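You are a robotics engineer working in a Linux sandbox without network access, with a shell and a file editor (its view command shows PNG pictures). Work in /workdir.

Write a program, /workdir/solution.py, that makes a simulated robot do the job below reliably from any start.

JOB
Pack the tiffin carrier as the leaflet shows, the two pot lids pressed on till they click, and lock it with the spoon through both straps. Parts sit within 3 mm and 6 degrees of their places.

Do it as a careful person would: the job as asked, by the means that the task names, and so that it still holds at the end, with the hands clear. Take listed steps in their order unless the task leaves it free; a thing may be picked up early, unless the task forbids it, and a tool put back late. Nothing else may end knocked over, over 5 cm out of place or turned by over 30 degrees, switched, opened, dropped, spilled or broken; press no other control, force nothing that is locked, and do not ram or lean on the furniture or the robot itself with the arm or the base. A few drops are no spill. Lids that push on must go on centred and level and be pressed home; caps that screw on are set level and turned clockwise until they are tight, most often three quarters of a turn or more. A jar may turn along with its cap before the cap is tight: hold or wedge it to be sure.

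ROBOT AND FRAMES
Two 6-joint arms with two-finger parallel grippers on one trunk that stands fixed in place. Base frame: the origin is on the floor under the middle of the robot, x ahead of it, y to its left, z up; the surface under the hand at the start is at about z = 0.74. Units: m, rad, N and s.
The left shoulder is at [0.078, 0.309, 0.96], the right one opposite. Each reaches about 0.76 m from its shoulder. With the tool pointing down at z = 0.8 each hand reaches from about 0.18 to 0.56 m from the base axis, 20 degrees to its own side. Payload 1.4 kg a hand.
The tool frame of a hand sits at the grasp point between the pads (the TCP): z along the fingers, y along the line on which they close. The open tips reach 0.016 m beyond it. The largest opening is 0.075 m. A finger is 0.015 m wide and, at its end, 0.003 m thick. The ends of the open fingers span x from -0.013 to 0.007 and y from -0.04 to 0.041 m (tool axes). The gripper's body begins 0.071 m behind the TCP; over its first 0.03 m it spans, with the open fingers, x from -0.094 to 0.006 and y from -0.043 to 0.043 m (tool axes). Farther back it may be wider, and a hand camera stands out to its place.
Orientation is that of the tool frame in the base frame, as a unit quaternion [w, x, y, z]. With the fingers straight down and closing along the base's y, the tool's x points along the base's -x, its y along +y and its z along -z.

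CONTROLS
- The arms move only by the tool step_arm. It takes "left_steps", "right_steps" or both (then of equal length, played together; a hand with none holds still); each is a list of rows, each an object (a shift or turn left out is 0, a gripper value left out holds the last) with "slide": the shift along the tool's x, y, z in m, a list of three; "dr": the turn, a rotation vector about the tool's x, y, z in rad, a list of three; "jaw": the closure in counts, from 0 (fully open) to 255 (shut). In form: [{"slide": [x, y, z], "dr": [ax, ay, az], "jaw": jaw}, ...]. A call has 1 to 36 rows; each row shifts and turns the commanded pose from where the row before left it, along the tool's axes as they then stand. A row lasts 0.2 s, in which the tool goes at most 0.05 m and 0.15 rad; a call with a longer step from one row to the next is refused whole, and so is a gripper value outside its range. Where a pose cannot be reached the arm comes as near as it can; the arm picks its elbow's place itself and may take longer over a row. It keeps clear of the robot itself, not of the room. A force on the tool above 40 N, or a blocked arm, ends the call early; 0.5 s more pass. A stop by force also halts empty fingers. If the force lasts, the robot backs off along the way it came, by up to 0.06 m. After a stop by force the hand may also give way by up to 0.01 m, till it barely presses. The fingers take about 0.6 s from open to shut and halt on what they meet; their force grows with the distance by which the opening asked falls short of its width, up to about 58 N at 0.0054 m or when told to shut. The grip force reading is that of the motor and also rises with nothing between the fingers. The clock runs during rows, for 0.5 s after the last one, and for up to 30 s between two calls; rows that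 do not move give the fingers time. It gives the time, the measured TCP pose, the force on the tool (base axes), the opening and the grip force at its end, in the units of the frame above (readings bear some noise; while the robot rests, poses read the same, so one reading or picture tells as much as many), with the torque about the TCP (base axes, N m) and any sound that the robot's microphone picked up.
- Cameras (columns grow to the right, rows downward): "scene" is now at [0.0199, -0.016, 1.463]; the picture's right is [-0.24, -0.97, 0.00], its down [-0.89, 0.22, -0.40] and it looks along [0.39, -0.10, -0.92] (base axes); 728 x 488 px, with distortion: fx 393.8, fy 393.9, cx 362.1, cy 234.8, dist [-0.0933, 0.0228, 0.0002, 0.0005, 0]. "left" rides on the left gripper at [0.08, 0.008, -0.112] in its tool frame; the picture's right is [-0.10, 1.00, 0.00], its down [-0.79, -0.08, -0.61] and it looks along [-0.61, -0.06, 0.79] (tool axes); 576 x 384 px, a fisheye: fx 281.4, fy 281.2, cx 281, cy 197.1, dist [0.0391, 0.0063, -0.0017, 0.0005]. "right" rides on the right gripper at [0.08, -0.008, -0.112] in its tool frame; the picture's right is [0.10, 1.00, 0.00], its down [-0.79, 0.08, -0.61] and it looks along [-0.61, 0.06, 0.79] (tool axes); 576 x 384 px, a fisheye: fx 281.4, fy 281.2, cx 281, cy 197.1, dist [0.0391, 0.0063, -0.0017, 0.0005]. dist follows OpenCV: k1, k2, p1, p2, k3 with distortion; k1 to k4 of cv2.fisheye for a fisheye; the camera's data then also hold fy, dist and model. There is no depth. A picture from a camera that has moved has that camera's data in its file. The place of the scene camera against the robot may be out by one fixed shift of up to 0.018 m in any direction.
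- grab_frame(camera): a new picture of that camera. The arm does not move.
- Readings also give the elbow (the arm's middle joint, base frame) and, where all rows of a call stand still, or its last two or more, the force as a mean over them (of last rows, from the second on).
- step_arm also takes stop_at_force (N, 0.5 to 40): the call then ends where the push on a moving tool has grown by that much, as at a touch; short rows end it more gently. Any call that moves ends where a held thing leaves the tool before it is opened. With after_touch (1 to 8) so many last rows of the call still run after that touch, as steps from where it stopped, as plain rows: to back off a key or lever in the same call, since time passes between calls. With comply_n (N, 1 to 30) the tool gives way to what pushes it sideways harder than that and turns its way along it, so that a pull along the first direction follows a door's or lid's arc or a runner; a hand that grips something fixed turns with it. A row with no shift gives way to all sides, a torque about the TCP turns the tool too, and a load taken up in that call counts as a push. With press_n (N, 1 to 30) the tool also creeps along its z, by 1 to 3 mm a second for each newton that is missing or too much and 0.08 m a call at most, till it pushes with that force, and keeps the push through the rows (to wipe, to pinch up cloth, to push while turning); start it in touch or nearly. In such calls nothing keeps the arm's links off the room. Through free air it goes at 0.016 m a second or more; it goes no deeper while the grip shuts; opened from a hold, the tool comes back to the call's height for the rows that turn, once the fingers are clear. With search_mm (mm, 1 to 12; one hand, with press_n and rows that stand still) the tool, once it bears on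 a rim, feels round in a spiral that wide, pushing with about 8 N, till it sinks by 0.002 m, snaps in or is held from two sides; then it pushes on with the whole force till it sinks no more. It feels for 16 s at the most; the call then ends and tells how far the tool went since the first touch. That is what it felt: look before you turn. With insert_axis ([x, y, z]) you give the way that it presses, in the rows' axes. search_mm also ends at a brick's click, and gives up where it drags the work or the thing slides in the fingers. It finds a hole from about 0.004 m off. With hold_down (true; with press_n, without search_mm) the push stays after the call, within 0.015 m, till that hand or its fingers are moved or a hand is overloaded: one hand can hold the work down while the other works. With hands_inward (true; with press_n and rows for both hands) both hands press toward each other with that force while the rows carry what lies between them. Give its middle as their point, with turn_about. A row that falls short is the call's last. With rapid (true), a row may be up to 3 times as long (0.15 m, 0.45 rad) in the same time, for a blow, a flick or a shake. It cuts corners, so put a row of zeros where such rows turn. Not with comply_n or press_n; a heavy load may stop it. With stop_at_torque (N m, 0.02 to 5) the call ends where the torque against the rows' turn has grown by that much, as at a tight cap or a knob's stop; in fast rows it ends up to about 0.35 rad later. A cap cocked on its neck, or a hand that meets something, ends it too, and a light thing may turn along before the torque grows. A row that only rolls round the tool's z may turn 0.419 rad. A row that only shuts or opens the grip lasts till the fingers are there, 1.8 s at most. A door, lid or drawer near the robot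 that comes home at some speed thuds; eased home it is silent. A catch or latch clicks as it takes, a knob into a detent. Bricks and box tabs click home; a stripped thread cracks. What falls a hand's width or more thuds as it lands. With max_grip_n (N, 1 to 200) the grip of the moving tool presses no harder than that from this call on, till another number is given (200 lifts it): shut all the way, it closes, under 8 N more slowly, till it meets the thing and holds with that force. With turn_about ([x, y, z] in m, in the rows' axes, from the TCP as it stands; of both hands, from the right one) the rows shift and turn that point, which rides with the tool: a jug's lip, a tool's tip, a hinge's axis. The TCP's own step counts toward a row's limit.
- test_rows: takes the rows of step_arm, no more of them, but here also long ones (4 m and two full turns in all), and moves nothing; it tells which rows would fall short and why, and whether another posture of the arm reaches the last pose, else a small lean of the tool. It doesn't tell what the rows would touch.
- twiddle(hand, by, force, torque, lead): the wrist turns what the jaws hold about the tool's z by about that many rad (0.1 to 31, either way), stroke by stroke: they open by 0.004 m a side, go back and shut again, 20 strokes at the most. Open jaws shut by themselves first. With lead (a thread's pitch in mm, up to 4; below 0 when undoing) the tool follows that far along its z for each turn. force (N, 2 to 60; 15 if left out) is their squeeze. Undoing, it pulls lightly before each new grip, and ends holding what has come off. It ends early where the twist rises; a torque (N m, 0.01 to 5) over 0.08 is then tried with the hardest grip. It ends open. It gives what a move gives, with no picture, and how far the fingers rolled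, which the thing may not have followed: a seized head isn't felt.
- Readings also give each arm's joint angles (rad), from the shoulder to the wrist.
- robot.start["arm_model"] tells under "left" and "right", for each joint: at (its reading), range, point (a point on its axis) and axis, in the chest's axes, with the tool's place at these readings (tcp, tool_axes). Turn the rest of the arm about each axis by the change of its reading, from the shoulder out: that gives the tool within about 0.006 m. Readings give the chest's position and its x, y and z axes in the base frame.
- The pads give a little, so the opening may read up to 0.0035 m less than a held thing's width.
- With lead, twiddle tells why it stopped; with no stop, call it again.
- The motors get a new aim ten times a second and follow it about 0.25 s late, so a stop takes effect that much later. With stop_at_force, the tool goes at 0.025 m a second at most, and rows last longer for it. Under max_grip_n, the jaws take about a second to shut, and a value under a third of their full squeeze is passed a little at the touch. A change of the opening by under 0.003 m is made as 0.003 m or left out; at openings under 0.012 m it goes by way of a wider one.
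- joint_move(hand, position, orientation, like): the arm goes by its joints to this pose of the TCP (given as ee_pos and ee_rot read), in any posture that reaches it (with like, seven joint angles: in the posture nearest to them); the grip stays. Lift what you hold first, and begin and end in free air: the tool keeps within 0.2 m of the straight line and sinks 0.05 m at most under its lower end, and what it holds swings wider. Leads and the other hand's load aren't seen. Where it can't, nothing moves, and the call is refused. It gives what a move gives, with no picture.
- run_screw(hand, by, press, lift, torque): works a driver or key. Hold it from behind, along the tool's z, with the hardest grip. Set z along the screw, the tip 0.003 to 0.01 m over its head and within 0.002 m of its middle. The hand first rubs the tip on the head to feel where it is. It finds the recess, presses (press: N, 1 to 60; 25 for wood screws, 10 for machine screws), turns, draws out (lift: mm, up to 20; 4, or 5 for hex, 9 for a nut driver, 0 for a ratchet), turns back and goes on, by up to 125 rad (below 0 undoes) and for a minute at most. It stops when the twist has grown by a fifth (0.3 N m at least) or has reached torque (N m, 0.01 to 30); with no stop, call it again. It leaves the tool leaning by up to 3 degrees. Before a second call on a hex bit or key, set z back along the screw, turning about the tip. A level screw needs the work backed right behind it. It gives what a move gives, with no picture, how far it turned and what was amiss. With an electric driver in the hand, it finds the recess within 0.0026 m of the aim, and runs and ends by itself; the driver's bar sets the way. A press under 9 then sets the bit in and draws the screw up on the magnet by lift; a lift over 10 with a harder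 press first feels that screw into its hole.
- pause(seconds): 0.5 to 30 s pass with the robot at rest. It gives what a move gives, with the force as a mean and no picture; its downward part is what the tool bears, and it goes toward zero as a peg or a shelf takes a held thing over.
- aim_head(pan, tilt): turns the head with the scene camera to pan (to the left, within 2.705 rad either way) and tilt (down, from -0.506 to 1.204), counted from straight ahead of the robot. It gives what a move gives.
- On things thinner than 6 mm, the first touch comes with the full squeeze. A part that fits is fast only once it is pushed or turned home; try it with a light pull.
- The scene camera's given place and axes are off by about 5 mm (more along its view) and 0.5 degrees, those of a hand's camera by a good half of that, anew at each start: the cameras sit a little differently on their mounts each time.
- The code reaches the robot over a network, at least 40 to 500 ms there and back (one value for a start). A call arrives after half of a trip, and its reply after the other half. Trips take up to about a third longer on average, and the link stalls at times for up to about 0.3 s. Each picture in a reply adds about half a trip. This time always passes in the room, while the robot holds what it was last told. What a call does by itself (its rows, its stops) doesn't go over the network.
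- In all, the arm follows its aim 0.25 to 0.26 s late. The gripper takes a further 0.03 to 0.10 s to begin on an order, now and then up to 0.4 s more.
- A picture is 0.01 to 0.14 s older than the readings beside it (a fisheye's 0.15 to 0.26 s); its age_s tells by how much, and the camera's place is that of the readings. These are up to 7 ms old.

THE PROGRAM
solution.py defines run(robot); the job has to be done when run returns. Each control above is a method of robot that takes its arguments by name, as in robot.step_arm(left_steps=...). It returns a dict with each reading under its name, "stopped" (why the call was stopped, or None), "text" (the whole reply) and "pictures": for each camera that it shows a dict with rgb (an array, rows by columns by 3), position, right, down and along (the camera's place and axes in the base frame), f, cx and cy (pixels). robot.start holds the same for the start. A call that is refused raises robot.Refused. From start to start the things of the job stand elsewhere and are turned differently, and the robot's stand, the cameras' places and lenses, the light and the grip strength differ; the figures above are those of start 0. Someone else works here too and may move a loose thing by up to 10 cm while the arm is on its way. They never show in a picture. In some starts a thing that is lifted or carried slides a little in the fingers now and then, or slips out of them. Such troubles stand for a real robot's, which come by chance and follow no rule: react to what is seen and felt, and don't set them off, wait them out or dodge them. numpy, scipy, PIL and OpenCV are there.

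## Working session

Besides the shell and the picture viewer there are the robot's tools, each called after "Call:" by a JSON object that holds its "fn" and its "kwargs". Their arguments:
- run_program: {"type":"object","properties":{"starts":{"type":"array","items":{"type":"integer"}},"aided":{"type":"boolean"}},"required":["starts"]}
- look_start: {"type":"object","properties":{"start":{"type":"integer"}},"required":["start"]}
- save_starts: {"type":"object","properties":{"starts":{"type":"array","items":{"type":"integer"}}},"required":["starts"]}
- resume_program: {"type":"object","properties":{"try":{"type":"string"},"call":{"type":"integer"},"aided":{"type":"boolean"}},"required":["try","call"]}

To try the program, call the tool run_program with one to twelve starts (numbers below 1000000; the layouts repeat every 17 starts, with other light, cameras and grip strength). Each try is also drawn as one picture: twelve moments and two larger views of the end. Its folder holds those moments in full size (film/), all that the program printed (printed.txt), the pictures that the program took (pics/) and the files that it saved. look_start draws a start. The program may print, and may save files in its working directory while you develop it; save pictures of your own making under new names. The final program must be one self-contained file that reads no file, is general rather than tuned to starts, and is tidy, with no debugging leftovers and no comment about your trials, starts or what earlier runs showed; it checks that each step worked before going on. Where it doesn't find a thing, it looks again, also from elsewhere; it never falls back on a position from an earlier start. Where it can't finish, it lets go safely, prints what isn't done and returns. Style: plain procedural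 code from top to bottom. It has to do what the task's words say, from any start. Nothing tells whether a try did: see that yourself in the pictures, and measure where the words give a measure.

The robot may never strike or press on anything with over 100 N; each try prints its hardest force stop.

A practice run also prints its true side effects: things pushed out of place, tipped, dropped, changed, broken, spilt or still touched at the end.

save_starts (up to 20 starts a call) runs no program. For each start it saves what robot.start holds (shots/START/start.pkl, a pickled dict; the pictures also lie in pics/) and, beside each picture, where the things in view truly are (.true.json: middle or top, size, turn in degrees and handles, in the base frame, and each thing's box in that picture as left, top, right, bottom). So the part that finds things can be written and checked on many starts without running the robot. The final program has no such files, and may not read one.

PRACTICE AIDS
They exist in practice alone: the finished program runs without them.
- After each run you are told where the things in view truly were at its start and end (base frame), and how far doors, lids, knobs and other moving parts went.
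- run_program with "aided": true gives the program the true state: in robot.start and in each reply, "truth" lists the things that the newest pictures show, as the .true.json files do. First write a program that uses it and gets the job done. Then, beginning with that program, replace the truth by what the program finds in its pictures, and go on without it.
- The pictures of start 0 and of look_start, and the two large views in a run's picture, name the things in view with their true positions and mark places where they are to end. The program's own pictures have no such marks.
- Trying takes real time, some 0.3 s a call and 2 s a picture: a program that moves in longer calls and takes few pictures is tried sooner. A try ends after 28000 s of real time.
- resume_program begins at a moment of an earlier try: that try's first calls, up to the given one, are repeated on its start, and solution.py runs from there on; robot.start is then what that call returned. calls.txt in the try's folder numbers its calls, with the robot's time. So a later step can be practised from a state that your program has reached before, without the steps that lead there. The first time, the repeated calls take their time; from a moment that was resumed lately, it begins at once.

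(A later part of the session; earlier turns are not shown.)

```bash
cd /workdir && cat src/p3_filter.py
```

```text
# ---------------------------------------------------------------- what is known, and how well
# The filter's state: for each arm the error of its base, its joints' offsets, their bending under
# weight, their present play and the error of its camera's mount; the scene camera's error; and
# for each part a correction of its pose on whatever carries it (table, hand or frame).

BLOCKS = [(hand, item) for hand in SIDE for item in ('base', 'offset', 'bend', 'play', 'mount')] + ['scene', *SHAPES]
AT = {key: slice(6 * i, 6 * i + 6) for i, key in enumerate(BLOCKS)}
SIZE = 6 * len(BLOCKS)
BENDING = np.array([0, 0.1, 0.2, 1, 1, 1])
PLAY = np.array([3, 2, 2, 3.5, 4, 4]) * 1e-3
belief, arms, things = {}, {}, {}


def spread(sideways, up, tilt_deg, yaw_deg):
    return np.array([sideways * MM, sideways * MM, up * MM, tilt_deg * DEG, tilt_deg * DEG, yaw_deg * DEG])


def forget(key, sigma):
    belief['x'][AT[key]] = 0
    belief['P'][AT[key], :] = belief['P'][:, AT[key]] = 0
    doubt(key, sigma)


def doubt(key, sigma):
    belief['P'][AT[key], AT[key]] += np.diag(np.ones(6) * np.square(sigma))


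def begin_belief():
    belief.update(x=np.zeros(SIZE), P=np.zeros((SIZE, SIZE)))
    things.clear()
    for hand in SIDE:
        doubt((hand, 'base'), spread(7, 5, 1.2, 1.2))
        doubt((hand, 'offset'), np.array([15, 20, 20, 35, 35, 35]) * 1e-3)
        doubt((hand, 'bend'), 0.012)
        belief['x'][AT[hand, 'bend']] = 0.01
        doubt((hand, 'play'), PLAY)
        doubt((hand, 'mount'), spread(1.7, 3.7, 0.27, 0.27))
    doubt('scene', spread(11, 13, 0.6, 0.6))


def loosen_play(hand, travel):
    """Joints that have moved may now lie anywhere in their play."""
    at, keep = AT[hand, 'play'], 0.99 * np.exp(-np.abs(travel) / 0.03)
    belief['x'][at] *= keep
    belief['P'][at, :] *= keep[:, None]
    belief['P'][:, at] *= keep
    doubt((hand, 'play'), PLAY * np.sqrt(1 - keep ** 2))


def set_thing(name, carrier, T, sigma):
    """Enters a part at the pose T on its carrier: 'table', a hand, or another part."""
    things[name] = dict(carrier=carrier, pose=T)
    forget(name, sigma)


def base_error(hand):
    return SHOULDER[hand] @ to_pose(belief['x'][AT[hand, 'base']]) @ inverse(SHOULDER[hand])


def load_torques(hand, frames, twists):
    """The joint torques of what the hand carries and of the push that it exerts."""
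    point = apply(frames[6], arms[hand]['load_at'][None])[..., 0, :]
    return torques(twists, point, arms[hand]['load'])


def joint_errors(hand, q):
    """True minus read joint angles, and the torques that bend the joints."""
    frames = links(hand, q)
    twists = joint_twists(hand, frames)
    bending = BENDING * (own_weight(frames, twists) + load_torques(hand, frames, twists))
    x = belief['x']
    return x[AT[hand, 'offset']] + x[AT[hand, 'play']] + x[AT[hand, 'bend']] * bending, bending


def readings_for(hand, T):
    """The joint readings at which the tool truly has the pose T."""
    q = joints_for(hand, inverse(base_error(hand)) @ T)
    return q - joint_errors(hand, q)[0]


def true_links(hand, q):
    base = base_error(hand)
    return [base @ F for F in links(hand, q + joint_errors(hand, q)[0])]


def located(name):
    """The pose of a hand, a part or the table, and how it moves with the filter's state."""
    J = np.zeros((6, SIZE))
    if name == 'table':
        return shift(z=TABLE), J
    if name in SIDE:
        frames = true_links(name, arms[name]['q'])
        twists = joint_twists(name, frames).T
        J[:, AT[name, 'base']] = adjoint(SHOULDER[name])
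        J[:, AT[name, 'offset']] = J[:, AT[name, 'play']] = twists
        J[:, AT[name, 'bend']] = twists * joint_errors(name, arms[name]['q'])[1]
        return frames[6], J
    return carried(located(things[name]['carrier']), things[name]['pose'], name)


def carried(carrier, pose, key):
    T = carrier[0] @ pose @ to_pose(belief['x'][AT[key]])
    J = carrier[1].copy()
    J[:, AT[key]] += adjoint(T)
    return T, J


def pose_of(name):
    return located(name)[0]


def relative(name, reference):
    return inverse(pose_of(reference)) @ pose_of(name)


def uncertainty(name, reference):
    """Standard deviations of a part's pose against another, in the part's own axes."""
    T, J = located(name)
    J = adjoint(inverse(T)) @ (J - located(reference)[1])
    return np.sqrt(np.abs(np.diag(J @ belief['P'] @ J.T)))


# ---------------------------------------------------------------- pictures

def prepare(picture, camera):
    picture = dict(picture, camera=camera)
    picture['image'] = cv2.GaussianBlur(picture['rgb'].astype(np.float32), (0, 0), 0.8)
    picture['given'] = shift(*picture['position'])
    axes = np.column_stack([picture['right'], picture['down'], picture['along']])
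    picture['given'][:3, :3] = Rotation.from_matrix(axes).as_matrix()
    return picture


def camera_located(picture):
    if picture['camera'] == 'scene':
        return carried((np.eye(4), np.zeros((6, SIZE))), picture['given'], 'scene')
    hand = picture['camera']
    return carried(located(hand), MOUNT[hand], (hand, 'mount'))


def project(picture, X):
    k = picture['dist']
    if picture['model'] == 'fisheye':
        r = np.hypot(X[..., 0], X[..., 1]) + 1e-12
        t = np.arctan2(r, X[..., 2])
        scale = t * np.polyval([k[3], k[2], k[1], k[0], 1], np.minimum(t * t, 2.5)) / r
        x, y = X[..., 0] * scale, X[..., 1] * scale
    else:
        a, b = np.moveaxis(X[..., :2] / np.maximum(X[..., 2:], 1e-3), -1, 0)
        r2 = a * a + b * b
        scale = np.polyval([k[4], k[1], k[0], 1], r2)
        x = a * scale + 2 * k[2] * a * b + k[3] * (r2 + 2 * a * a)
        y = b * scale + k[2] * (r2 + 2 * b * b) + 2 * k[3] * a * b
    return np.stack([picture['f'] * x + picture['cx'], picture['fy'] * y + picture['cy']], -1)


def sample(image, uv):
    return cv2.remap(image, np.clip(uv, -9, 9999).astype(np.float32), None, cv2.INTER_LINEAR)


def open_view(picture):
    """Pixels that show the room: inside the lens's circle and clear of the camera's own hand."""
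    rows, columns = picture['rgb'].shape[:2]
    clear = np.zeros((rows, columns), np.uint8)
    clear[3:-3, 3:-3] = 1
    hand = picture['camera']
    if hand in SIDE:
        v, u = np.indices(clear.shape)
        clear[np.hypot(u - picture['cx'], v - picture['cy']) > 1.06 * picture['f']] = 0
        if picture.get('fingers'):
            return clear
        eye = inverse(MOUNT[hand] @ to_pose(belief['x'][AT[hand, 'mount']]))
        for piece, aside in hand_pieces(arms[hand]['width']):
            uv = project(picture, apply(eye @ shift(y=aside), piece['outline']))
            cv2.fillConvexPoly(clear, cv2.convexHull(uv.round().astype(np.int32)), 0)
    return cv2.erode(clear, np.ones((5, 5), np.uint8))


def crosses_convex(planes, start, ends):
    """Which of the lines from start to the ends pass through a convex piece."""
    a, b = planes[:, :3] @ start + planes[:, 3], ends @ planes[:, :3].T + planes[:, 3]
    at = a / (a - b + 1e-12)
    enters = np.where(a > 0, np.where(b > 0, 2, at), 0).max(1)
    leaves = np.where((a <= 0) & (b > 0), at, 1).min(1)
    return enters < leaves


def crosses_shape(shape, start, ends):
    start, ends = start / MM, ends / MM
    way, hit = ends - start, np.zeros(len(ends), bool)
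    for radius, z in shape.get('discs', ()):
        t = (z - start[2]) / (way[:, 2] + 1e-9)
        hit |= (t > 0) & (t < 1) & (np.linalg.norm(start[:2] + t[:, None] * way[:, :2], axis=1) < radius)
    for radius, low, high in shape.get('walls', ()):
        a, b = (way[:, :2] ** 2).sum(1) + 1e-9, way[:, :2] @ start[:2]
        root = b * b - a * (start[:2] @ start[:2] - radius ** 2)
        for t in (-b + np.sqrt(np.abs(root)) * np.array([[-1], [1]])) / a:
            z = start[2] + t * way[:, 2]
            hit |= (root > 0) & (t > 0) & (t < 1) & (z > low) & (z < high)
    for low, high in shape.get('boxes', ()):
        hit |= crosses_convex(np.c_[np.vstack([-np.eye(3), np.eye(3)]), np.r_[low, np.negative(high)]], start, ends)
    return hit


def rod_distance(points, starts, ends):
    """Distances from points (..., n, 3) to rods (..., m, 3), as (..., n, m)."""
    way = (ends - starts)[..., None, :, :]
    to = points[..., :, None, :] - starts[..., None, :, :]
    t = np.clip((to * way).sum(-1) / ((way * way).sum(-1) + 1e-12), 0, 1)
    return np.linalg.norm(to - t[..., None] * way, axis=-1)


def blockers(camera):
    """Everything that can stand in a camera's view, with its present pose."""
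    parts = [(SHAPES[name], inverse(pose_of(name))) for name in things]
    hands = [(hand, true_links(hand, arms[hand]['q'])) for hand in SIDE if hand != camera]
    return parts, hands


def hidden(points, eye, in_view):
    ends = points + unit(eye - points) * 1.5 * MM
    hit = np.zeros(len(points), bool)
    middle = points.mean(0, keepdims=True)
    extent = np.linalg.norm(points - middle, axis=1).max()
    for shape, back in in_view[0]:
        local = apply(back, np.vstack([eye, middle]))
        if rod_distance(UP[None] * shape['height'] * MM / 2, local[:1], local[1:]) < extent + 0.14:
            hit |= crosses_shape(shape, local[0], apply(back, ends))
    for hand, frames in in_view[1]:
        for piece, aside in hand_pieces(arms[hand]['width']):
            back = inverse(frames[6] @ shift(y=aside))
            hit |= crosses_convex(piece['planes'] - (0, 0, 0, 2 * MM), apply(back, eye[None])[0], apply(back, ends))
        starts, stops, radii = arm_rods(hand, frames)
        balls = (starts + np.linspace(0, 1, 8)[:, None, None] * (stops - starts)).reshape(-1, 3)
        hit |= (rod_distance(balls, eye[None], ends) < np.tile(radii, 8)[:, None] + 3 * MM).any(0)
    return hit


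def facing(edges, T):
    """The edge samples that a camera can see on a lone part whose pose in it is T."""
    view = unit(inverse(T)[:3, 3] - edges[:, :3])
    return ((edges[:, 6:9] * view).sum(1) > 0) & ((edges[:, 15] == 0) | ((edges[:, 9:12] * view).sum(1) <= 0))


def in_picture(picture, edges, T):
    """Pixels and outward normals of edge samples, and their shift by a small motion of the part."""
    X = apply(T, edges[:, :3])
    uv = project(picture, X)
    slope = np.stack([project(picture, X + 1e-5 * axis) - uv for axis in np.eye(3)], -1) / 1e-5
    tangent, outward = [(slope @ (edges[:, i:i + 3] @ T[:3, :3].T)[..., None])[..., 0] for i in (3, 9)]
    normal = unit(tangent[:, ::-1] * (1, -1))
    normal *= np.where((normal * outward).sum(1) < 0, -1, 1)[:, None]
    along = (normal[:, None] @ slope)[:, 0]
    return uv + normal * edges[:, 17:18], normal, np.hstack([along, np.cross(X, along)]), slope


def visible_edges(picture, edges, T, eye, in_view):
    edges = edges[facing(edges, T)]
    X = apply(T, edges[:, :3])
    edges = edges[(X[:, 2] > 0.02) & (sample(picture['clear'], project(picture, X)[None])[0] > 0)] if len(X) else edges
    if len(edges) and in_view:
        edges = edges[~hidden(apply(eye @ T, edges[:, :3]), eye[:3, 3], in_view)]
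    return edges


def contrast(picture, edges, uv, normal, half):
    """The step in colour across each edge sample, at the pixels uv (samples, places, 2)."""
    step = sample(picture['image'], uv - half * normal[:, None]) - sample(picture['image'], uv + half * normal[:, None])
    colour = edges[:, None, 12:15]
    return np.where(colour.any(-1), (step * colour).sum(-1), np.linalg.norm(step, axis=-1) * 0.7)


def best_shifts(picture, edges, uv, normal, scatter):
    """The few shifts in the picture, within the expected scatter, that suit an outline best."""
    reach = np.clip(3.5 * np.sqrt(np.diag(scatter)), 2, 50)
    stride = 1.0 if reach.max() < 15 else 1.5
    us, vs = [np.arange(-int(r / stride), int(r / stride) + 1) * stride for r in reach]
    shifts = np.column_stack(grid(us, vs))
    few = slice(None, None, len(edges) // 70 + 1)
    steps = contrast(picture, edges[few], uv[few, None] + shifts, normal[few], 1.5)
    weight = np.where(edges[few, 16], 1, 0.4)
    score = weight @ np.tanh(steps / 20) / weight.sum()
    score -= 0.01 * ((shifts @ np.linalg.inv(scatter + np.eye(2))) * shifts).sum(1)
    score = score.reshape(len(us), len(vs)).astype(np.float32)
    peaks = np.flatnonzero(score >= cv2.dilate(score, np.ones((5, 5), np.uint8)))
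    return shifts[peaks[np.argsort(-score.ravel()[peaks])[:3]]]


def edge_offsets(picture, edges, uv, normal, reach):
    """How far along its normal each sample's edge is found, and how clearly (0 to 1)."""
    offsets = np.arange(-reach - 0.5, reach + 0.6, 0.5)
    steps = contrast(picture, edges, uv[:, None] + normal[:, None] * offsets[:, None], normal, 0.6)
    middle = steps[:, 1:-1]
    peaks = np.where((middle >= steps[:, :-2]) & (middle >= steps[:, 2:]), middle, 0)
    best = np.argmax(np.sqrt(np.maximum(peaks, 0)) * np.exp(-0.7 * (offsets[1:-1] / reach) ** 2), 1)
    rows = np.arange(len(edges))
    a, b, c = steps[rows, best], steps[rows, best + 1], steps[rows, best + 2]
    place = offsets[best + 1] + 0.5 * np.clip(0.5 * (a - c) / (a - 2 * b + c - 1e-9), -0.5, 0.5)
    return place, np.clip((peaks[rows, best] - 2.5) / 4, 0, 1)


def fit_outline(picture, edges, T, prior, motion, reaches):
    """Refines the small motion that lays an outline on its edges; prior is its covariance."""
    for reach in reaches:
        uv, normal, J, _ = in_picture(picture, edges, to_pose(motion) @ T)
        offset, clarity = edge_offsets(picture, edges, uv, normal, reach)
        # blur widens or shifts a whole outline a little: three nuisance terms allow for that
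        nuisance = np.c_[0.3 * np.ones(len(uv)), 0.12 * normal]
        A, wanted, residual = np.hstack([J, nuisance]), offset + J @ motion, offset
        covariance = np.eye(9)
        covariance[:6, :6] = prior
        for scale in (0.6 * reach, 0.35 * reach, 0.3 * reach):
            weight = clarity / (1 + (residual / scale) ** 2) ** 2 / 0.45 ** 2
            H, b = A.T @ (A * weight[:, None]), A.T @ (weight * wanted)
            pull = np.linalg.solve(np.eye(9) + H @ covariance, b)
            residual = wanted - A @ covariance @ pull
        motion = (covariance @ pull)[:6]
    through = H[:6, 6:] @ np.linalg.inv(H[6:, 6:] + np.eye(3))
    found = clarity * (np.abs(residual) < 0.8)
    needed = edges[:, 16] if edges[:, 16].sum() >= 10 else np.ones(len(edges))
    return dict(motion=motion, H=H[:6, :6] - through @ H[6:, :6], pull=pull[:6], surprise=pull[:6] @ motion,
                found=found.sum(), share=found @ needed / needed.sum(), edges=edges, residual=residual, hits=found)


def match(picture, edges, where, in_view):
    """Looks for an outline near where the filter expects it; None if too little of it is in view."""
    eye, eye_slope = camera_located(picture)
    T = inverse(eye) @ where[0]
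    J = adjoint(inverse(eye)) @ (where[1] - eye_slope)
    prior = J @ belief['P'] @ J.T
    seen = visible_edges(picture, edges, T, eye, in_view)
    if len(seen) < 14:
        return None
    uv, normal, normal_slope, slope = in_picture(picture, seen, T)
    X = apply(T, seen[:, :3])
    drift = np.concatenate([slope, np.cross(X[:, None], slope)], -1).mean(0)
    scatter = drift @ prior @ drift.T
    wobble = np.sqrt(((normal_slope @ prior) * normal_slope).sum(1).max())
    starts, reaches = [np.zeros(6)], (2.5, 2, 1.5)
    if wobble > 1.0:
        gain = prior @ drift.T @ np.linalg.inv(scatter + 0.1 * np.eye(2))
        starts += [gain @ step for step in best_shifts(picture, seen, uv, normal, scatter)]
        reaches = (6, 4, 3, 2) if wobble > 3 else (3, 2)
    fits = [fit_outline(picture, seen, T, prior, start, reaches) for start in starts]
    fit = max(fits, key=lambda f: f['found'] * (1 - 0.005 * f['surprise']))
    if wobble > 1.0:
        seen = visible_edges(picture, edges, to_pose(fit['motion']) @ T, eye, None)
        seen = seen[~hidden(apply(eye @ T, seen[:, :3]), eye[:3, 3], in_view)] if len(seen) and in_view else seen
        if len(seen) < 14:
            return None
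        fit = fit_outline(picture, seen, T, prior, fit['motion'], (2, 1.5))
    return dict(fit, J=J, prior=prior, pose=to_pose(fit['motion']) @ T)


def absorb(fit):
    spill = belief['P'] @ fit['J'].T
    belief['x'] += spill @ fit['pull']
    P = belief['P'] - spill @ np.linalg.solve(np.eye(6) + fit['H'] @ fit['prior'], fit['H']) @ spill.T
    belief['P'] = (P + P.T) / 2


def convincing(fit):
    return fit is not None and fit['share'] > 0.55 and fit['found'] > 12 and fit['surprise'] < 30


def study(picture):
    """Updates the filter from a picture; tells for each part in view whether it was found."""
    picture['clear'] = open_view(picture)
    eye = camera_located(picture)[0]

    def prominence(name):
        X = apply(inverse(eye) @ pose_of(name), np.zeros((1, 3)))[0]
        return min(SHAPES[name]['radius'], 57) / np.linalg.norm(X) / (1 + 500 * uncertainty(name, 'table')[2])

    verdict, in_view = {}, blockers(picture['camera'])
    for name in sorted(things, key=prominence, reverse=True):
        fit = match(picture, SHAPES[name]['edges'], located(name), in_view)
        if fit is not None:
            verdict[name] = dict(fit, good=convincing(fit))
            if verdict[name]['good']:
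                absorb(fit)
                in_view = blockers(picture['camera']) if fit['surprise'] > 1 else in_view
    return verdict


def study_fingers(picture):
    """Finds how a camera sits on its hand, from the outline of the open fingers."""
    hand = picture['camera']
    picture['clear'] = open_view(dict(picture, fingers=True))
    fit = match(picture, finger_edges(hand), located(hand), None)
    if convincing(fit):
        absorb(fit)
    return fit
```

```bash
cd /workdir && cat src/p4_plan.py src/p5_move.py
```

```text
# ---------------------------------------------------------------- room to move
# Paths are arrays of joint readings. A cargo is a part's name with its pose in the hand.

FAR = 0.06
STAND_FRONT, STAND_TOP = 0.135, 0.89
room = dict(clutter=np.zeros((0, 4)))


def balls(points, radius=0.0):
    return np.column_stack([points, np.broadcast_to(radius, len(points))])


def arm_balls(hand, q):
    frames = true_links(hand, q)
    starts, ends, radii = arm_rods(hand, frames)
    along = starts + np.linspace(0, 1, 7)[:, None, None] * (ends - starts)
    fingers = [apply(frames[6] @ shift(y=aside), piece['corners']) for piece, aside in hand_pieces(arms[hand]['width'])]
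    return np.vstack([balls(along.reshape(-1, 3), np.tile(radii, 7) + 0.01), balls(np.vstack(fingers), 0.02)])


def surroundings(without=()):
    """Balls (x, y, z, radius) that stand for all things in the room but the arms and the named parts."""
    neck = balls(block_points((-20,), (0,), np.arange(900, 1500, 50)), 0.075)
    parts = [balls(apply(pose_of(name), SHAPES[name]['points'])) for name in things if name not in without]
    return np.vstack([room['clutter'], neck] + parts)


def clearance(hand, path, width, others, cargo=None, ground=True):
    """How near the arm, the hand and its cargo come to anything, at each point of a path."""
    frames = true_links(hand, path)
    starts, ends, radii = arm_rods(hand, frames)
    corners = np.vstack([piece['corners'] + (0, aside, 0) for piece, aside in hand_pieces(width)])
    body = apply(frames[6], corners)
    gap = np.minimum(FAR, np.maximum(body[..., 0] - STAND_FRONT, body[..., 2] - STAND_TOP).min(1))
    for end in (starts[:, 1:], ends[:, 1:]):
        above = np.minimum(end[..., 2] - TABLE, np.maximum(end[..., 0] - STAND_FRONT, end[..., 2] - STAND_TOP))
        gap = np.minimum(gap, (above - radii[1:]).min(1))
    if ground:
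        gap = np.minimum(gap, body[..., 2].min(1) - TABLE)
    for i in range(len(radii)):
        span = np.vstack([starts[:, i], ends[:, i]])
        reach = (radii[i] + FAR + others[:, 3])[:, None]
        near = others[((others[:, :3] > span.min(0) - reach) & (others[:, :3] < span.max(0) + reach)).all(1)]
        if len(near):
            distance = rod_distance(near[:, :3], starts[:, i:i + 1], ends[:, i:i + 1])[..., 0]
            gap = np.minimum(gap, (distance - near[:, 3]).min(1) - radii[i])
    local = apply(inverse(frames[6]), others[:, :3])
    local[..., 1] = np.abs(local[..., 1])
    at, which = np.nonzero((np.abs(local - (-0.045, 0, -0.034)) - others[:, 3:] < np.array([52, 65, 50]) * MM + FAR).all(-1))
    near = local[at, which]
    inside = [((near - (0, aside, 0)) @ piece['planes'][:, :3].T + piece['planes'][:, 3]).max(1)
              for piece, aside in [(PALM, 0)] + [(piece, width / 2) for piece in FINGERS[1]]]
    np.minimum.at(gap, at, np.min(inside, 0) - others[which, 3])
    if cargo:
        shape, T = SHAPES[cargo[0]], frames[6] @ cargo[1]
        local = apply(inverse(T), others[:, :3]) / MM
        local[..., 0] = np.maximum(np.abs(local[..., 0]) - shape['radius'] + shape['girth'], 0)
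        aside = np.linalg.norm(local[..., :2], axis=-1) - shape['girth']
        beyond = np.maximum(aside, np.abs(local[..., 2] - shape['height'] / 2) - shape['height'] / 2) * MM
        front = np.maximum(T[:, 0, 3] - shape['radius'] * MM - STAND_FRONT, T[:, 2, 3] - STAND_TOP)
        gap = np.min([gap, (beyond - others[:, 3]).min(1), front, T[:, 2, 3] - TABLE], 0)
    return gap


def straight(hand, poses, step=0.008):
    """The path along straight lines through the given poses of the tool."""
    way = [poses[0]]
    for a, b in zip(poses, poses[1:]):
        motion = to_six(inverse(a) @ b)
        count = int(max(np.linalg.norm(motion[:3]), 0.2 * np.linalg.norm(motion[3:])) / step) + 1
        way += [a @ to_pose(motion * (i + 1) / count) for i in range(count)]
    return readings_for(hand, np.array(way))


def levelled(hand, path, cargo):
    if cargo is None:
        return path
    T = true_links(hand, path)[6] @ cargo[1]
    return readings_for(hand, shift(*T[:, :3, 3].T) @ turn('z', heading(T)) @ inverse(cargo[1]))


def travel(a, b):
    return np.linalg.norm((a - b) * (0.45, 0.45, 0.4, 0.22, 0.17, 0.1), axis=-1)


def blend(hand, a, b, cargo):
    """From one posture to another by the joints, with the cargo kept level on the way."""
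    share = np.linspace(0, 1, int(travel(a, b) / 0.015) + 3)[:, None]
    path = levelled(hand, a + share * (b - a), cargo)
    return path + (1 - share) * (a - path[0]) + share * (b - path[-1])


def route(hand, start, goal, width, cargo=None, margin=0.022):
    """A free path between two postures: the shortest over waypoints above them and strewn between."""
    others = np.vstack([surroundings(cargo[:1] if cargo else ()), arm_balls(OTHER[hand], arms[OTHER[hand]]['q'])])
    ends = np.array([start, goal])
    tight = clearance(hand, ends, width, others, cargo)
    tools = true_links(hand, ends)[6]

    def passable(path):
        away = np.linalg.norm(true_links(hand, path)[6][:, None, :3, 3] - tools[:, :3, 3], axis=-1)
        wanted = np.minimum(margin, (tight - 0.003 + 0.25 * np.maximum(away - 0.01, 0)).min(1))
        return ((joint_room(path) > min(0.03, joint_room(ends).min() - 0.01))
                & (clearance(hand, path, width, others, cargo) > wanted))

    nodes = ends
    for count in (30, 120, 300):
        rise = np.repeat(np.arange(0.04, 0.3, 0.04), 2)
        above = readings_for(hand, shift(z=rise) @ np.tile(tools, (len(rise) // 2, 1, 1)))
        between = start + rng.uniform(-0.1, 1.1, (count, 6)).mean(1, keepdims=True) * (goal - start)
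        between = np.where(rng.random((count, 1)) < 0.5, between, ends[rng.integers(2, size=count)])
        offsets = rng.normal((-0.03, 0, 0.1), (0.06, 0.06, 0.09), (count, 3))
        strewn = readings_for(hand, shift(*offsets.T) @ true_links(hand, between + rng.normal(0, 0.15, (count, 6)))[6])
        fresh = levelled(hand, np.vstack([above, strewn]) if count == 30 else strewn, cargo)
        nodes = np.vstack([nodes, fresh[passable(fresh)]])
        cost, legs = travel(nodes[:, None], nodes) + 0.03, {}
        for _ in range(2 * count):
            before = dijkstra(cost, indices=0, return_predecessors=True)[1]
            if before[1] < 0:
                break
            chain = [1]
            while chain[0] != 0:
                chain.insert(0, before[chain[0]])
            for i, j in zip(chain, chain[1:]):
                if (i, j) not in legs:
                    legs[i, j] = blend(hand, nodes[i], nodes[j], cargo)
                    if not passable(legs[i, j]).all() or np.abs(np.diff(legs[i, j], axis=0)).max() > 0.35:
                        cost[i, j] = cost[j, i] = np.inf
                        break
            else:
                return np.vstack([start[None]] + [legs[pair][1:] for pair in zip(chain, chain[1:])])
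    raise Trouble(f'no free way for the {hand} hand')


# ---------------------------------------------------------------- where to take hold

def grasps(name):
    """Poses of the tool on a part, with their cost."""
    shape = SHAPES[name]
    around, yaw, lean = np.array(grid(shape.get('around', (0,)), shape.get('facings', (0,)), range(-32, 57, 8))) * DEG
    poses = turn('z', around) @ shift(*np.array(shape['hold']) * MM) @ pointing(yaw, lean) @ shift(z=-9 * MM)
    return poses, (lean / DEG - 10) ** 2 / 1500


def likenesses(name):
    """The turns about its axis that leave a part looking the same."""
    return turn('z', np.arange(0, 2 * np.pi - 0.01, SHAPES[name].get('period', 10 * DEG)))


def opening(name):
    return min(0.075, (SHAPES[name]['thickness'] + 2 * SHAPES[name]['spare']) * MM)


def strain(path):
    """The cost of postures near the ends of the joints' travel or with a nearly straight elbow."""
    return (np.maximum(0, 1 - joint_room(path) / 0.3) ** 2 + np.maximum(0, 1 - (path[..., 2] - CRANK) / 0.7) ** 2
            + 0.05 * path[..., 5] ** 2)


def best_way(hand, ways, grasp, width, others, own):
    """Of several ways (poses of a part, ending where it rests) the best one for a grasp: its cost and index."""
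    keys = readings_for(hand, ways @ grasp)
    costs = np.where(joint_room(keys).min(1) > 0.06, strain(keys).max(1), np.inf)
    best = (np.inf, None)
    for i in np.argsort(costs):
        if costs[i] >= best[0]:
            break
        gap = clearance(hand, keys[i], width, others, ground=False).min()
        if gap > 0.002:
            path = straight(hand, ways[i] @ grasp, 0.015)
            gap = clearance(hand, path, width, others, ground=False).min()
            gap = min(gap, 0.006 + clearance(hand, path[-1:], width, balls(apply(ways[i, -1], own)), ground=False)[0])
        if gap > 0.002 and np.abs(np.diff(path, axis=0)).max() < 0.3:
            best = min(best, (costs[i] + 3 * max(0, 1 - gap / 0.014) ** 2, i))
    return best


def way_costs(name, ways, hands=tuple(SIDE), only=None):
    """For each hand and grasp, the best of the given ways with its cost."""
    others, table = surroundings((name,)), {}
    for hand in hands:
        for j, (grasp, cost) in enumerate(zip(*grasps(name))):
            if only is None or (hand, j) in only:
                extra, i = best_way(hand, ways, grasp, opening(name), others, SHAPES[name]['points'])
                if i is not None:
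                    table[hand, j] = (cost / 2 + extra, ways[i])
    return table


def from_above(name, T, rise):
    """The ways straight down onto a place, one for each likeness of the part."""
    return np.stack([shift(z=rise) @ T @ likenesses(name), T @ likenesses(name)], 1)


# ---------------------------------------------------------------- moving the arms
# A joint trails its aim by its friction and gives way to loads; the aims sent make up for both.

STIFFNESS = np.array([80, 80, 80, 10, 10, 10])
FRICTION = np.array([5, 11, 10.5, 7, 8, 7]) * 1e-3
PARKED = {hand: joints_for(hand, shift(0.1, 0.56 * side, 1.06) @ pointing(1.35 * side, 0.3)) for hand, side in SIDE.items()}


def read_arms(reply):
    for hand, arm in arms.items():
        q = np.delete(reply[hand + '_joint angles'], 2)
        loosen_play(hand, q - arm.get('q', q))
        arm.update(q=q, width=reply[hand + '_gripper_width'])


def begin_arms(robot):
    for hand in SIDE:
        arms[hand] = dict(load=np.zeros(3), load_at=np.zeros(3), friction=FRICTION.copy(), gap=0.075)
    read_arms(robot.start)
    for hand in SIDE:
        take_aim(robot, hand)


def take_aim(robot, hand):
    """Sets the arm's aim to where it stands, so that the aim is known."""
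    arm = arms[hand]
    arm.update(slack=np.zeros(6), aim=np.clip(arm['q'] - giving(hand, arm['q'], arm['load']), LOWEST + 0.005, HIGHEST - 0.005))
    T = links(hand, arm['aim'])[6]
    read_arms(robot.joint_move(hand=hand, position=T[:3, 3].tolist(),
                               orientation=np.roll(Rotation.from_matrix(T[:3, :3]).as_quat(), 1).tolist()))


def giving(hand, q, load):
    frames = links(hand, q)
    point = apply(frames[6], arms[hand]['load_at'][None])[..., 0, :]
    return torques(joint_twists(hand, frames), point, load) / STIFFNESS


def paced(path, speed):
    """A path as rows of 0.2 s that speed up and slow down smoothly."""
    along = np.r_[0, np.cumsum(np.maximum(travel(path[1:], path[:-1]), 0.2 * np.abs(np.diff(path, axis=0)).max(1)))]
    count = int(along[-1] / (0.2 * speed) + 0.7) + 1
    pace = np.minimum(np.minimum(np.arange(1, count + 3), np.arange(count + 2, 0, -1)), 3) if count > 1 else np.ones(1)
    marks = along[-1] * np.cumsum(pace) / pace.sum()
    return np.column_stack([np.interp(marks, along, joint) for joint in path.T])


def rows_to(hand, aims):
    """The rows that lead from the present aim through the given ones."""
    rows, T = [], links(hand, arms[hand]['aim'])[6]
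    for goal in links(hand, aims)[6]:
        step = to_six(inverse(T) @ goal)
        for left in range(int(max(np.linalg.norm(step[:3]) / 0.048, np.linalg.norm(step[3:]) / 0.145)) + 1, 0, -1):
            step = to_six(inverse(T) @ goal) / left
            rows.append(dict(slide=step[:3].tolist(), dr=step[3:].tolist()))
            T = T @ to_pose(step)
    return rows


def send(robot, hand, rows):
    """Plays rows; returns the last reply, which tells whether they were cut short."""
    for first in range(0, len(rows), 36):
        reply = robot.step_arm(**{hand + '_steps': rows[first:first + 36]})
        read_arms(reply)
        if reply['stopped']:
            take_aim(robot, hand)
            break
    return reply


def jaw_for(gap):
    return int(np.clip(round(255 - gap / 0.075 * 247), 0, 255)) if gap < 0.075 else 0


def drive(robot, hand, path, speed=0.2, load=None, gap=None):
    """Follows a path, while the load borne and the fingers' opening go over to new values."""
    arm = arms[hand]
    goals = paced(np.vstack([arm['q'], path]), speed)
    load = arm['load'] if load is None else np.array(load, float)
    if len(goals) < 3 and np.linalg.norm(load - arm['load']) > 1:
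        goals = np.vstack([goals, goals[[-1, -1]]])
    loads = arm['load'] + np.linspace(0, 1, len(goals) + 1)[1:, None] * (load - arm['load'])
    slacks, last = [arm['slack']], arm['q']
    for q in goals:
        moving = np.abs(q - last) > 0.0012
        slacks.append(np.where(moving, arm['friction'] * np.sign(q - last), slacks[-1]))
        last = np.where(moving, q, last)
    aims = np.clip(goals + slacks[1:] - giving(hand, goals, loads), LOWEST + 0.002, HIGHEST - 0.002)
    rows = rows_to(hand, aims) + [{}, {}]
    if gap is not None and gap != arm['gap']:
        rows[0] = dict(rows[0], jaw=jaw_for(gap))
        arm['gap'] = gap
    arm.update(aim=aims[-1], slack=slacks[-1], load=load, wanted=goals[-1])
    return send(robot, hand, rows)


def nudge(robot, hand, T):
    """A small move to a pose nearby, reckoned from where the joints stand against their aims."""
    arm = arms[hand]
    miss = readings_for(hand, T) - arm['q']
    slack = arm['aim'] + giving(hand, arm['q'], arm['load']) - arm['q']
    moving, way = np.abs(miss) > 0.0012, np.sign(miss)
    step = np.where(moving, miss + np.where(way == np.sign(arm['slack']), 0, 2 * way * arm['friction']), 0)
    aim = np.clip(arm['aim'] + step, LOWEST + 0.002, HIGHEST - 0.002)
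    rows = rows_to(hand, np.linspace(arm['aim'], aim, 3)[1:]) + [{}, {}]
    arm.update(aim=aim, slack=np.where(moving, way * arm['friction'], arm['slack']), wanted=arm['q'] + miss)
    return send(robot, hand, rows)


def fingers(robot, hand, gap):
    arms[hand]['gap'] = gap
    return send(robot, hand, [dict(jaw=jaw_for(gap)), {}, {}])


def cargo_of(hand):
    return next(((name, relative(name, hand)) for name in things if things[name]['carrier'] == hand), None)


def go(robot, hand, goal, gap=None):
    """Takes a free way to a posture."""
    arm, cargo = arms[hand], cargo_of(hand)
    path = route(hand, arm['q'], goal, max(arm['width'], gap or 0), cargo)
    return drive(robot, hand, path, 0.12 if cargo else 0.2, gap=gap)


def slide(robot, hand, poses, speed=0.06, load=None):
    """Goes straight through the given poses of the tool."""
    return drive(robot, hand, straight(hand, [pose_of(hand), *poses])[1:], speed, load)


def park(robot, hand):
    if travel(arms[hand]['q'], PARKED[hand]) > 0.03:
        go(robot, hand, PARKED[hand])


def picture_of(robot, camera):
    return prepare(robot.grab_frame(camera=camera)['pictures'][camera], camera)


def look(robot, camera):
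    for name, thing in things.items():
        if thing['carrier'] in SIDE:
            doubt(name, spread(0.5, 0.5, 0.5, 0.5))
    return study(picture_of(robot, camera))
```

```bash
cd /workdir && cat devrun.py rec.py tools/dev.py tools/exp_move1.py tools/fake.py tools/s2.py build.sh solution.py
```

```text
"""dev only: logging, overlays, truth initialisation, checkpoints"""
import sys,os,time,pickle,glob,json
sys.path.insert(0,'/workdir'); sys.path.insert(0,'/workdir/tools')
import numpy as np, cv2
import core as C
from core import *
from dev import draw,label,layout,truth_list
from rec import Rec
np.set_printoptions(precision=1,suppress=True,linewidth=200)
U=np.r_[[1e3]*3,[1/DEG]*3]
N={'pic':0}
def hook(robot,overlay=True):
    R=Rec(robot); st=C.study; sd=C.send
    os.makedirs('ov',exist_ok=True)
    def study(p,*a,**k):
        v=st(p,*a,**k); N['pic']+=1
        print(f"   [{R.n}] pic{N['pic']} {p['camera']}",' '.join(f"{a[:3]}{a[-1]}{'' if f['good'] else '!'}:{f['share']:.2f}/{f['surprise']:.0f}" for a,f in v.items() if not f['good'] or f['surprise']>8 or things[a]['carrier']!='table' or a=='frame'))
        if overlay: cv2.imwrite(f"ov/{N['pic']:03d}.jpg",label(draw(p,v,1.5),f"{N['pic']} {p['camera']} call {R.n}"),[cv2.IMWRITE_JPEG_QUALITY,88])
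        return v
    def send(robot,hand,rows):
        r=sd(robot,hand,rows); a=arms[hand]
        txt=r['text']; snd=[l for l in txt.split('\n') if 'sound' in l.lower() or 'hear' in l.lower() or 'short' in l.lower()]
        print(f"   [{R.n}] t={r['t']:.0f} {hand[0]} rows {len(rows)} miss {(a['q']-a.get('wanted',a['q']))*1e3} slack {(a['aim']+giving(hand,a['q'],a['load'])-a['q'])*1e3} w {a['width']*1e3:.1f} F {np.array(r[hand+'_force'])}",r['stopped'] or '',*snd)
        return r
    C.study=study; C.send=send
    return R
def which_layout(robot):
    p=np.array(robot.start['right_ee_pos']+robot.start['left_ee_pos'])
    return int(np.argmin([np.abs(p-np.array(o['right_ee_pos']+o['left_ee_pos'])).sum() for o in (pickle.load(open(f'/workdir/shots/{s}/start.pkl','rb')) for s in range(17))]))
def save(R,name):
    pickle.dump((belief,arms,things,room),open(f'ck_{name}.pkl','wb')); print(f'== checkpoint {name} at call {R.n}')
def load(path):
    for d,s in zip((belief,arms,things,room),pickle.load(open(path,'rb'))): d.clear(); d.update(s)
def six(T): return to_six(T)*U
import pickle,time
class Rec:
    """dev only: logs every call and reply"""
    def __init__(s,robot,path='log.pkl'):
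        s.r=robot; s.start=robot.start; s.Refused=robot.Refused; s.f=open(path,'wb'); s.n=0
        pickle.dump(('start',{},robot.start),s.f); s.f.flush()
    def __getattr__(s,name):
        fn=getattr(s.r,name)
        def call(**k):
            t=time.time(); out=fn(**k); s.n+=1
            o={a:b for a,b in out.items()}; o['real']=time.time()-t
            pickle.dump((name,k,o),s.f); s.f.flush()
            return out
        return call
def read(path):
    out=[]
    with open(path,'rb') as f:
        while True:
            try: out.append(pickle.load(f))
            except Exception: return out
import sys,json,pickle,time,glob
sys.path.insert(0,'/workdir')
import numpy as np, cv2
import core as C
from core import *
from rec import read
np.set_printoptions(precision=2,suppress=True,linewidth=170)
NAMES={'tiffin frame':'frame','green chutney pot':'green pot','red pickle pot':'red pot','carrying handle':'handle','locking spoon':'spoon','green pot lid':'green lid','red pot lid':'red lid'}
def truth_list(items):
    out={};n=0
    for t in items:
        name=NAMES.get(t['name'],t['name'])
        if name=='inner lid': n+=1; name=f'inner lid {n}'
        if name in SHAPES and 'centre' in t:
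            out[name]=shift(t['centre'][0],t['centre'][1],t['foot_top_z'][0]-TABLE)@turn('z',t['yaw']*DEG)
    return out
def layout(start):
    items=[]
    for s in range(start%17,51,17):
        for f in sorted(glob.glob(f'/workdir/shots/{s}/pics/*.true.json'),reverse=True):
            for t in json.load(open(f))['things']:
                if not any(u['name']==t['name'] and np.hypot(u['centre'][0]-t['centre'][0],u['centre'][1]-t['centre'][1])<0.02 for u in items): items.append(t)
    return items
def set_arms(o):
    for h in SIDE:
        q=np.delete(o[h+'_joint angles'],2)
        T=shift(*o[h+'_ee_pos']); w,x,y,z=o[h+'_ee_rot']; T[:3,:3]=Rotation.from_quat([x,y,z,w]).as_matrix()
        if h in arms and 'q' in arms[h] and belief: loosen_play(h,q-arms[h]['q'])
        arms.setdefault(h,dict(load=np.zeros(3),load_at=np.zeros(3)))
        arms[h].update(q=q,width=o[h+'_gripper_width'])
def draw(pic,verdict,scale=2,allthings=False):
    im=cv2.resize((255*(pic['rgb'][:,:,::-1]/255.)**0.7).astype(np.uint8),None,fx=scale,fy=scale,interpolation=cv2.INTER_CUBIC)
    for name,f in verdict.items():
        uv=project(pic,apply(f['pose'],f['edges'][:,:3]))
        for p,h in zip(uv,f['hits']):
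            col=((0,255,0) if h>0.5 else (0,0,255)) if f.get('good',True) else ((255,255,0) if h>0.5 else (255,0,255))
            cv2.circle(im,tuple(((p+0.5)*scale*16-8).round().astype(int)),16,col,-1,cv2.LINE_AA,4)
    if 'clear' in pic:
        m=cv2.resize(pic['clear'],None,fx=scale,fy=scale,interpolation=cv2.INTER_NEAREST); cs,_=cv2.findContours(m,cv2.RETR_LIST,cv2.CHAIN_APPROX_SIMPLE); cv2.drawContours(im,cs,-1,(0,160,255),1)
    return im if pic['camera']=='scene' else im[::-1,::-1].copy()
def sheet(ims,W=1730,f='/workdir/view/a.png'):
    x=y=hh=0; pos=[]
    for im in ims:
        if x+im.shape[1]>W: x=0;y+=hh+2;hh=0
        pos.append((x,y)); x+=im.shape[1]; hh=max(hh,im.shape[0])
    S=np.zeros((y+hh,max(p[0]+im.shape[1] for p,im in zip(pos,ims)),3),np.uint8)
    for im,(x,y) in zip(ims,pos): S[y:y+im.shape[0],x:x+im.shape[1]]=im
    cv2.imwrite(f,S)
def label(im,s): cv2.putText(im,str(s),(5,16),0,0.55,(0,255,255),1); return im
import sys
sys.path.insert(0,'/workdir')
from devrun import *
def Z(z,y=0,x=0): return shift(x*MM,y*MM,z*MM)
def align(robot,hand,name,goal,tol=0.001,n=4):
    for i in range(n):
        C.look(robot,hand); T=goal(); e=to_six(inverse(T)@pose_of(hand)); print('  align',e*U)
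        if np.linalg.norm(e[:3])<tol and np.linalg.norm(e[3:])<0.015: return
        C.nudge(robot,hand,T)
def move(robot,name,G,rise):
    print('=====',name)
    a=way_costs(name,from_above(name,pose_of(name),0.045)); b=way_costs(name,from_above(name,pose_of('frame')@G,rise))
    both={k:a[k][0]+b[k][0] for k in a if k in b}; k=min(both,key=both.get); hand,j=k; g=grasps(name)[0][j]; print(k,both[k],six(g))
    park(robot,OTHER[hand])
    S=inverse(pose_of(name))@a[k][1][-1]; Q=inverse(pose_of('frame'))@b[k][1][-1]
    grip=lambda: pose_of(name)@S@g
    go(robot,hand,readings_for(hand,shift(z=0.045)@grip()),opening(name))
    align(robot,hand,name,lambda:shift(z=0.045)@grip(),0.002)
    slide(robot,hand,[grip()])
    align(robot,hand,name,grip,0.0015,3)
    fingers(robot,hand,0)
    T=relative(name,hand)@S; set_thing(name,hand,T,spread(2,2,2,2)); arms[hand]['load_at']=apply(T,UP[None]*0.3*SHAPES[name]['height']*MM)[0]
    C.look(robot,hand); print('  in hand',six(g@relative(name,hand)))
    slide(robot,hand,[shift(z=0.008)@pose_of(hand)],load=(0,0,-9.81*SHAPES[name]['mass']))
    slide(robot,hand,[shift(z=0.04)@pose_of(hand)]); doubt(name,spread(2,2,3,2))
    C.look(robot,hand); print('  in hand',six(g@relative(name,hand)),uncertainty(name,hand)*U)
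    at=lambda z: pose_of('frame')@shift(z=z)@Q@inverse(relative(name,hand))
    go(robot,hand,readings_for(hand,at(rise+0.006)))
    align(robot,hand,name,lambda:at(rise+0.006),0.001,5); print('  unc',uncertainty(name,'frame')*U,'in hand',six(g@relative(name,hand)))
    save(robot,name[:4]+name[-1]+'_hover')
    if rise>0.08:
        slide(robot,hand,[at(rise-0.03)]); doubt('frame',spread(1,0.3,0.3,1)); C.look(robot,hand); print('  rel',six(inverse(Q)@relative(name,'frame')))
    slide(robot,hand,[at(0.02)]); doubt('frame',spread(1,0.3,0.3,1))
    align(robot,hand,name,lambda:at(0.02),0.001,3)
    slide(robot,hand,[at(0.0)],0.03); doubt('frame',spread(1,0.3,0.3,1)); C.look(robot,hand); print('  rel',six(inverse(Q)@relative(name,'frame')))
    slide(robot,hand,[at(-0.004)],0.03,load=(0,0,0)); doubt('frame',spread(1,0.3,0.3,1)); C.look(robot,hand); print('  rel',six(inverse(Q)@relative(name,'frame')))
    fingers(robot,hand,opening(name))
    set_thing(name,'frame',relative(name,'frame'),spread(2,3,2,2)); doubt('frame',spread(1,0.3,0.3,1))
    slide(robot,hand,[shift(z=0.04)@pose_of(hand)]); C.look(robot,hand); print('  final',six(relative(name,'frame')),uncertainty(name,'frame')*U)
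    slide(robot,hand,[shift(z=max(0.01,rise-0.04))@pose_of(hand)],0.1); C.look(robot,hand); print('  final',six(relative(name,'frame')),uncertainty(name,'frame')*U,'frame',six(relative('frame','table')))
    save(robot,name[:4]+name[-1]+'_done')
def run(robot):
    lay=which_layout(robot); print('layout',lay); start=robot.start; robot=hook(robot)
    begin_belief(); begin_arms(robot)
    for n,T in truth_list(layout(lay)).items(): set_thing(n,'table',T,spread(1,0.2,0.1,1 if 'period' in SHAPES[n] else 0.01))
    room['clutter']=balls(block_points((630,),np.arange(-430,0,20),np.arange(740,1010,20)),0.01)
    for h,s in SIDE.items():
        p=prepare(start['pictures'][h],h); study_fingers(p); C.study(p)
    for h,s in SIDE.items():
        for y,yaw in ((0.12,-0.7),(0.33,0.3)):
            go(robot,h,readings_for(h,shift(0.3,y*s,1.03)@pointing(yaw*s,0.25))); p=picture_of(robot,h); study_fingers(p); C.study(p)
        park(robot,h)
    save(robot,'survey')
    move(robot,'rice tier',Z(3),0.2)
    move(robot,'inner lid 1',Z(38),0.2)
    move(robot,'chapati tier',Z(50),0.155)
    for h in SIDE: park(robot,h)
    C.look(robot,'scene')
"""dry run without pictures: checks that the code runs"""
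import sys,os,pickle; sys.path.insert(0,'/workdir'); os.makedirs('/tmp/fake',exist_ok=True); os.chdir('/tmp/fake')
import numpy as np
from core import *
class Fake:
    Refused=ValueError
    def __init__(s,n):
        s.start=pickle.load(open(f'/workdir/shots/{n}/start.pkl','rb')); s.o={k:v for k,v in s.start.items() if k!='pictures'}; s.T={}
    def set(s,h,T):
        s.T[h]=T; s.o=dict(s.o); s.o[h+'_joint angles']=list(np.insert(joints_for(h,T),2,0)); s.o['stopped']=None; return s.o
    def joint_move(s,hand,position,orientation,**k):
        T=shift(*position); T[:3,:3]=Rotation.from_quat(np.roll(orientation,-1)).as_matrix(); return s.set(hand,T)
    def step_arm(s,**k):
        for h in SIDE:
            if h+'_steps' not in k: continue
            T=s.T[h]
            for r in k[h+'_steps']:
                assert np.linalg.norm(r.get('slide',[0]))<=0.05 and np.linalg.norm(r.get('dr',[0]))<=0.15
                T=T@to_pose(r.get('slide',[0,0,0])+r.get('dr',[0,0,0]))
                if 'jaw' in r: s.o[h+'_gripper_width']=0.075*(1-r['jaw']/255)
            s.set(h,T)
        return s.o
    def aim_head(s,**k): return s.o
    def grab_frame(s,camera): p=dict(s.start['pictures'][camera]); p['rgb']=p['rgb']*0; return dict(pictures={camera:p})
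import solution
solution.run(Fake(int(sys.argv[1])))
from dev import *
from scipy.optimize import minimize
def series(run,upto=9999):
    L=read(f'/workdir/runs/{run}/log.pkl'); aim={}; S={h:[] for h in SIDE}
    for i,(n,k,o) in enumerate(L[:upto]):
        hs=[]
        if n=='joint_move':
            T=shift(*k['position']); T[:3,:3]=Rotation.from_quat(np.roll(k['orientation'],-1)).as_matrix(); aim[k['hand']]=T; hs=[(k['hand'],0)]
        if n=='step_arm':
            for h in SIDE:
                if h+'_steps' not in k or h not in aim: continue
                m=0
                for r in k[h+'_steps']: aim[h]=aim[h]@to_pose(list(r.get('slide',[0,0,0]))+list(r.get('dr',[0,0,0]))); m+=bool(r.get('slide'))
                hs.append((h,m))
        for h,m in hs: S[h].append((m,joints_for(h,aim[h])*1e3,np.delete(o[h+'_joint angles'],2)*1e3))
    return S
if __name__=='__main__':
  D=[s for r in ('010_start12','005_start12','005_start29') for s in series(r).values()]
  def err(p,j,D):
    d,g,dec=p; E=[]
    for S in D:
        b=0
        for (m0,a0,q0),(m,a,q) in zip(S,S[1:]):
            if m!=1 or np.abs(a-a0).max()>70: b*=0.8; continue
            b*=dec; pred=np.clip(q0[j],a[j]-b-d,a[j]-b+d); e=q[j]-pred; b-=g*e
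            if pred!=q0[j] or abs(e)>1: E.append(e)
    return np.array(E)
  for j in range(6):
    for nm,DD in (('all',D),('l',D[0::2]),('r',D[1::2])):
      r=minimize(lambda p:(err(p,j,DD)**2).sum(),[FRICTION[j]*1e3,0.4,0.95],method='Nelder-Mead'); E=err(r.x,j,DD); print(j,nm,r.x,len(E),E.std().round(2),end=' | ')
    print()
#!/bin/sh
cd /workdir; cat src/p[0-9]*.py > core.py
import sys
sys.path.insert(0,'/workdir')
from devrun import *
def run(robot):
    robot=Rec(robot); begin_belief(); begin_arms(robot); r=np.random.default_rng(3); out=[]
    home={'left':joints_for('left',shift(0.40,0.25,0.98)@pointing(-0.2,0.4)),'right':joints_for('right',shift(0.33,-0.15,1.0)@pointing(-0.8,0.4))}
    for h in SIDE: drive(robot,h,home[h][None])
    def play(tag,offs,still=2):
        rows={}
        for h in SIDE:
            aims=home[h]+np.array(offs,float)*1e-3; rows[h]=rows_to(h,aims); arms[h]['aim']=aims[-1]
        n=max(len(x) for x in rows.values())+still
        read_arms(robot.step_arm(**{h+'_steps':x+[{}]*(n-len(x)) for h,x in rows.items()}))
        out.append((tag,np.array(offs[-1],float),*[(arms[h]['q']-home[h])*1e3 for h in SIDE])); print(*out[-1])
    one=np.ones(6); F=FRICTION*1e3
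    for a in list(range(0,36,3))+list(range(36,-12,-3)): play('ramp',[a*one])
    for i in range(3): play('still',[a*one],10)
    for j in (1,2,3):
        for a in list(range(-9,30,3)): play(f'ramp{j}',[np.where(np.arange(6)==j,a,-9)])
    for i in range(12):
        t=r.uniform(-8,8,6); play('dither',[t+(-1)**k*F*s for k,s in enumerate(np.linspace(2,0,11))])
    for i in range(12):
        t=r.uniform(-8,8,6); play('dither2',[t+(-1)**(k//2)*F*s for k,s in enumerate(np.linspace(2,0,21))])
    for i in range(10):
        t=r.uniform(-8,8,6); play('approach',[t-50*one]*2+[t-s*one for s in np.linspace(50,0,9)])
    for i in range(30): play('random',[r.uniform(-2,2,6)*F])
    pickle.dump(out,open('out.pkl','wb'))
```

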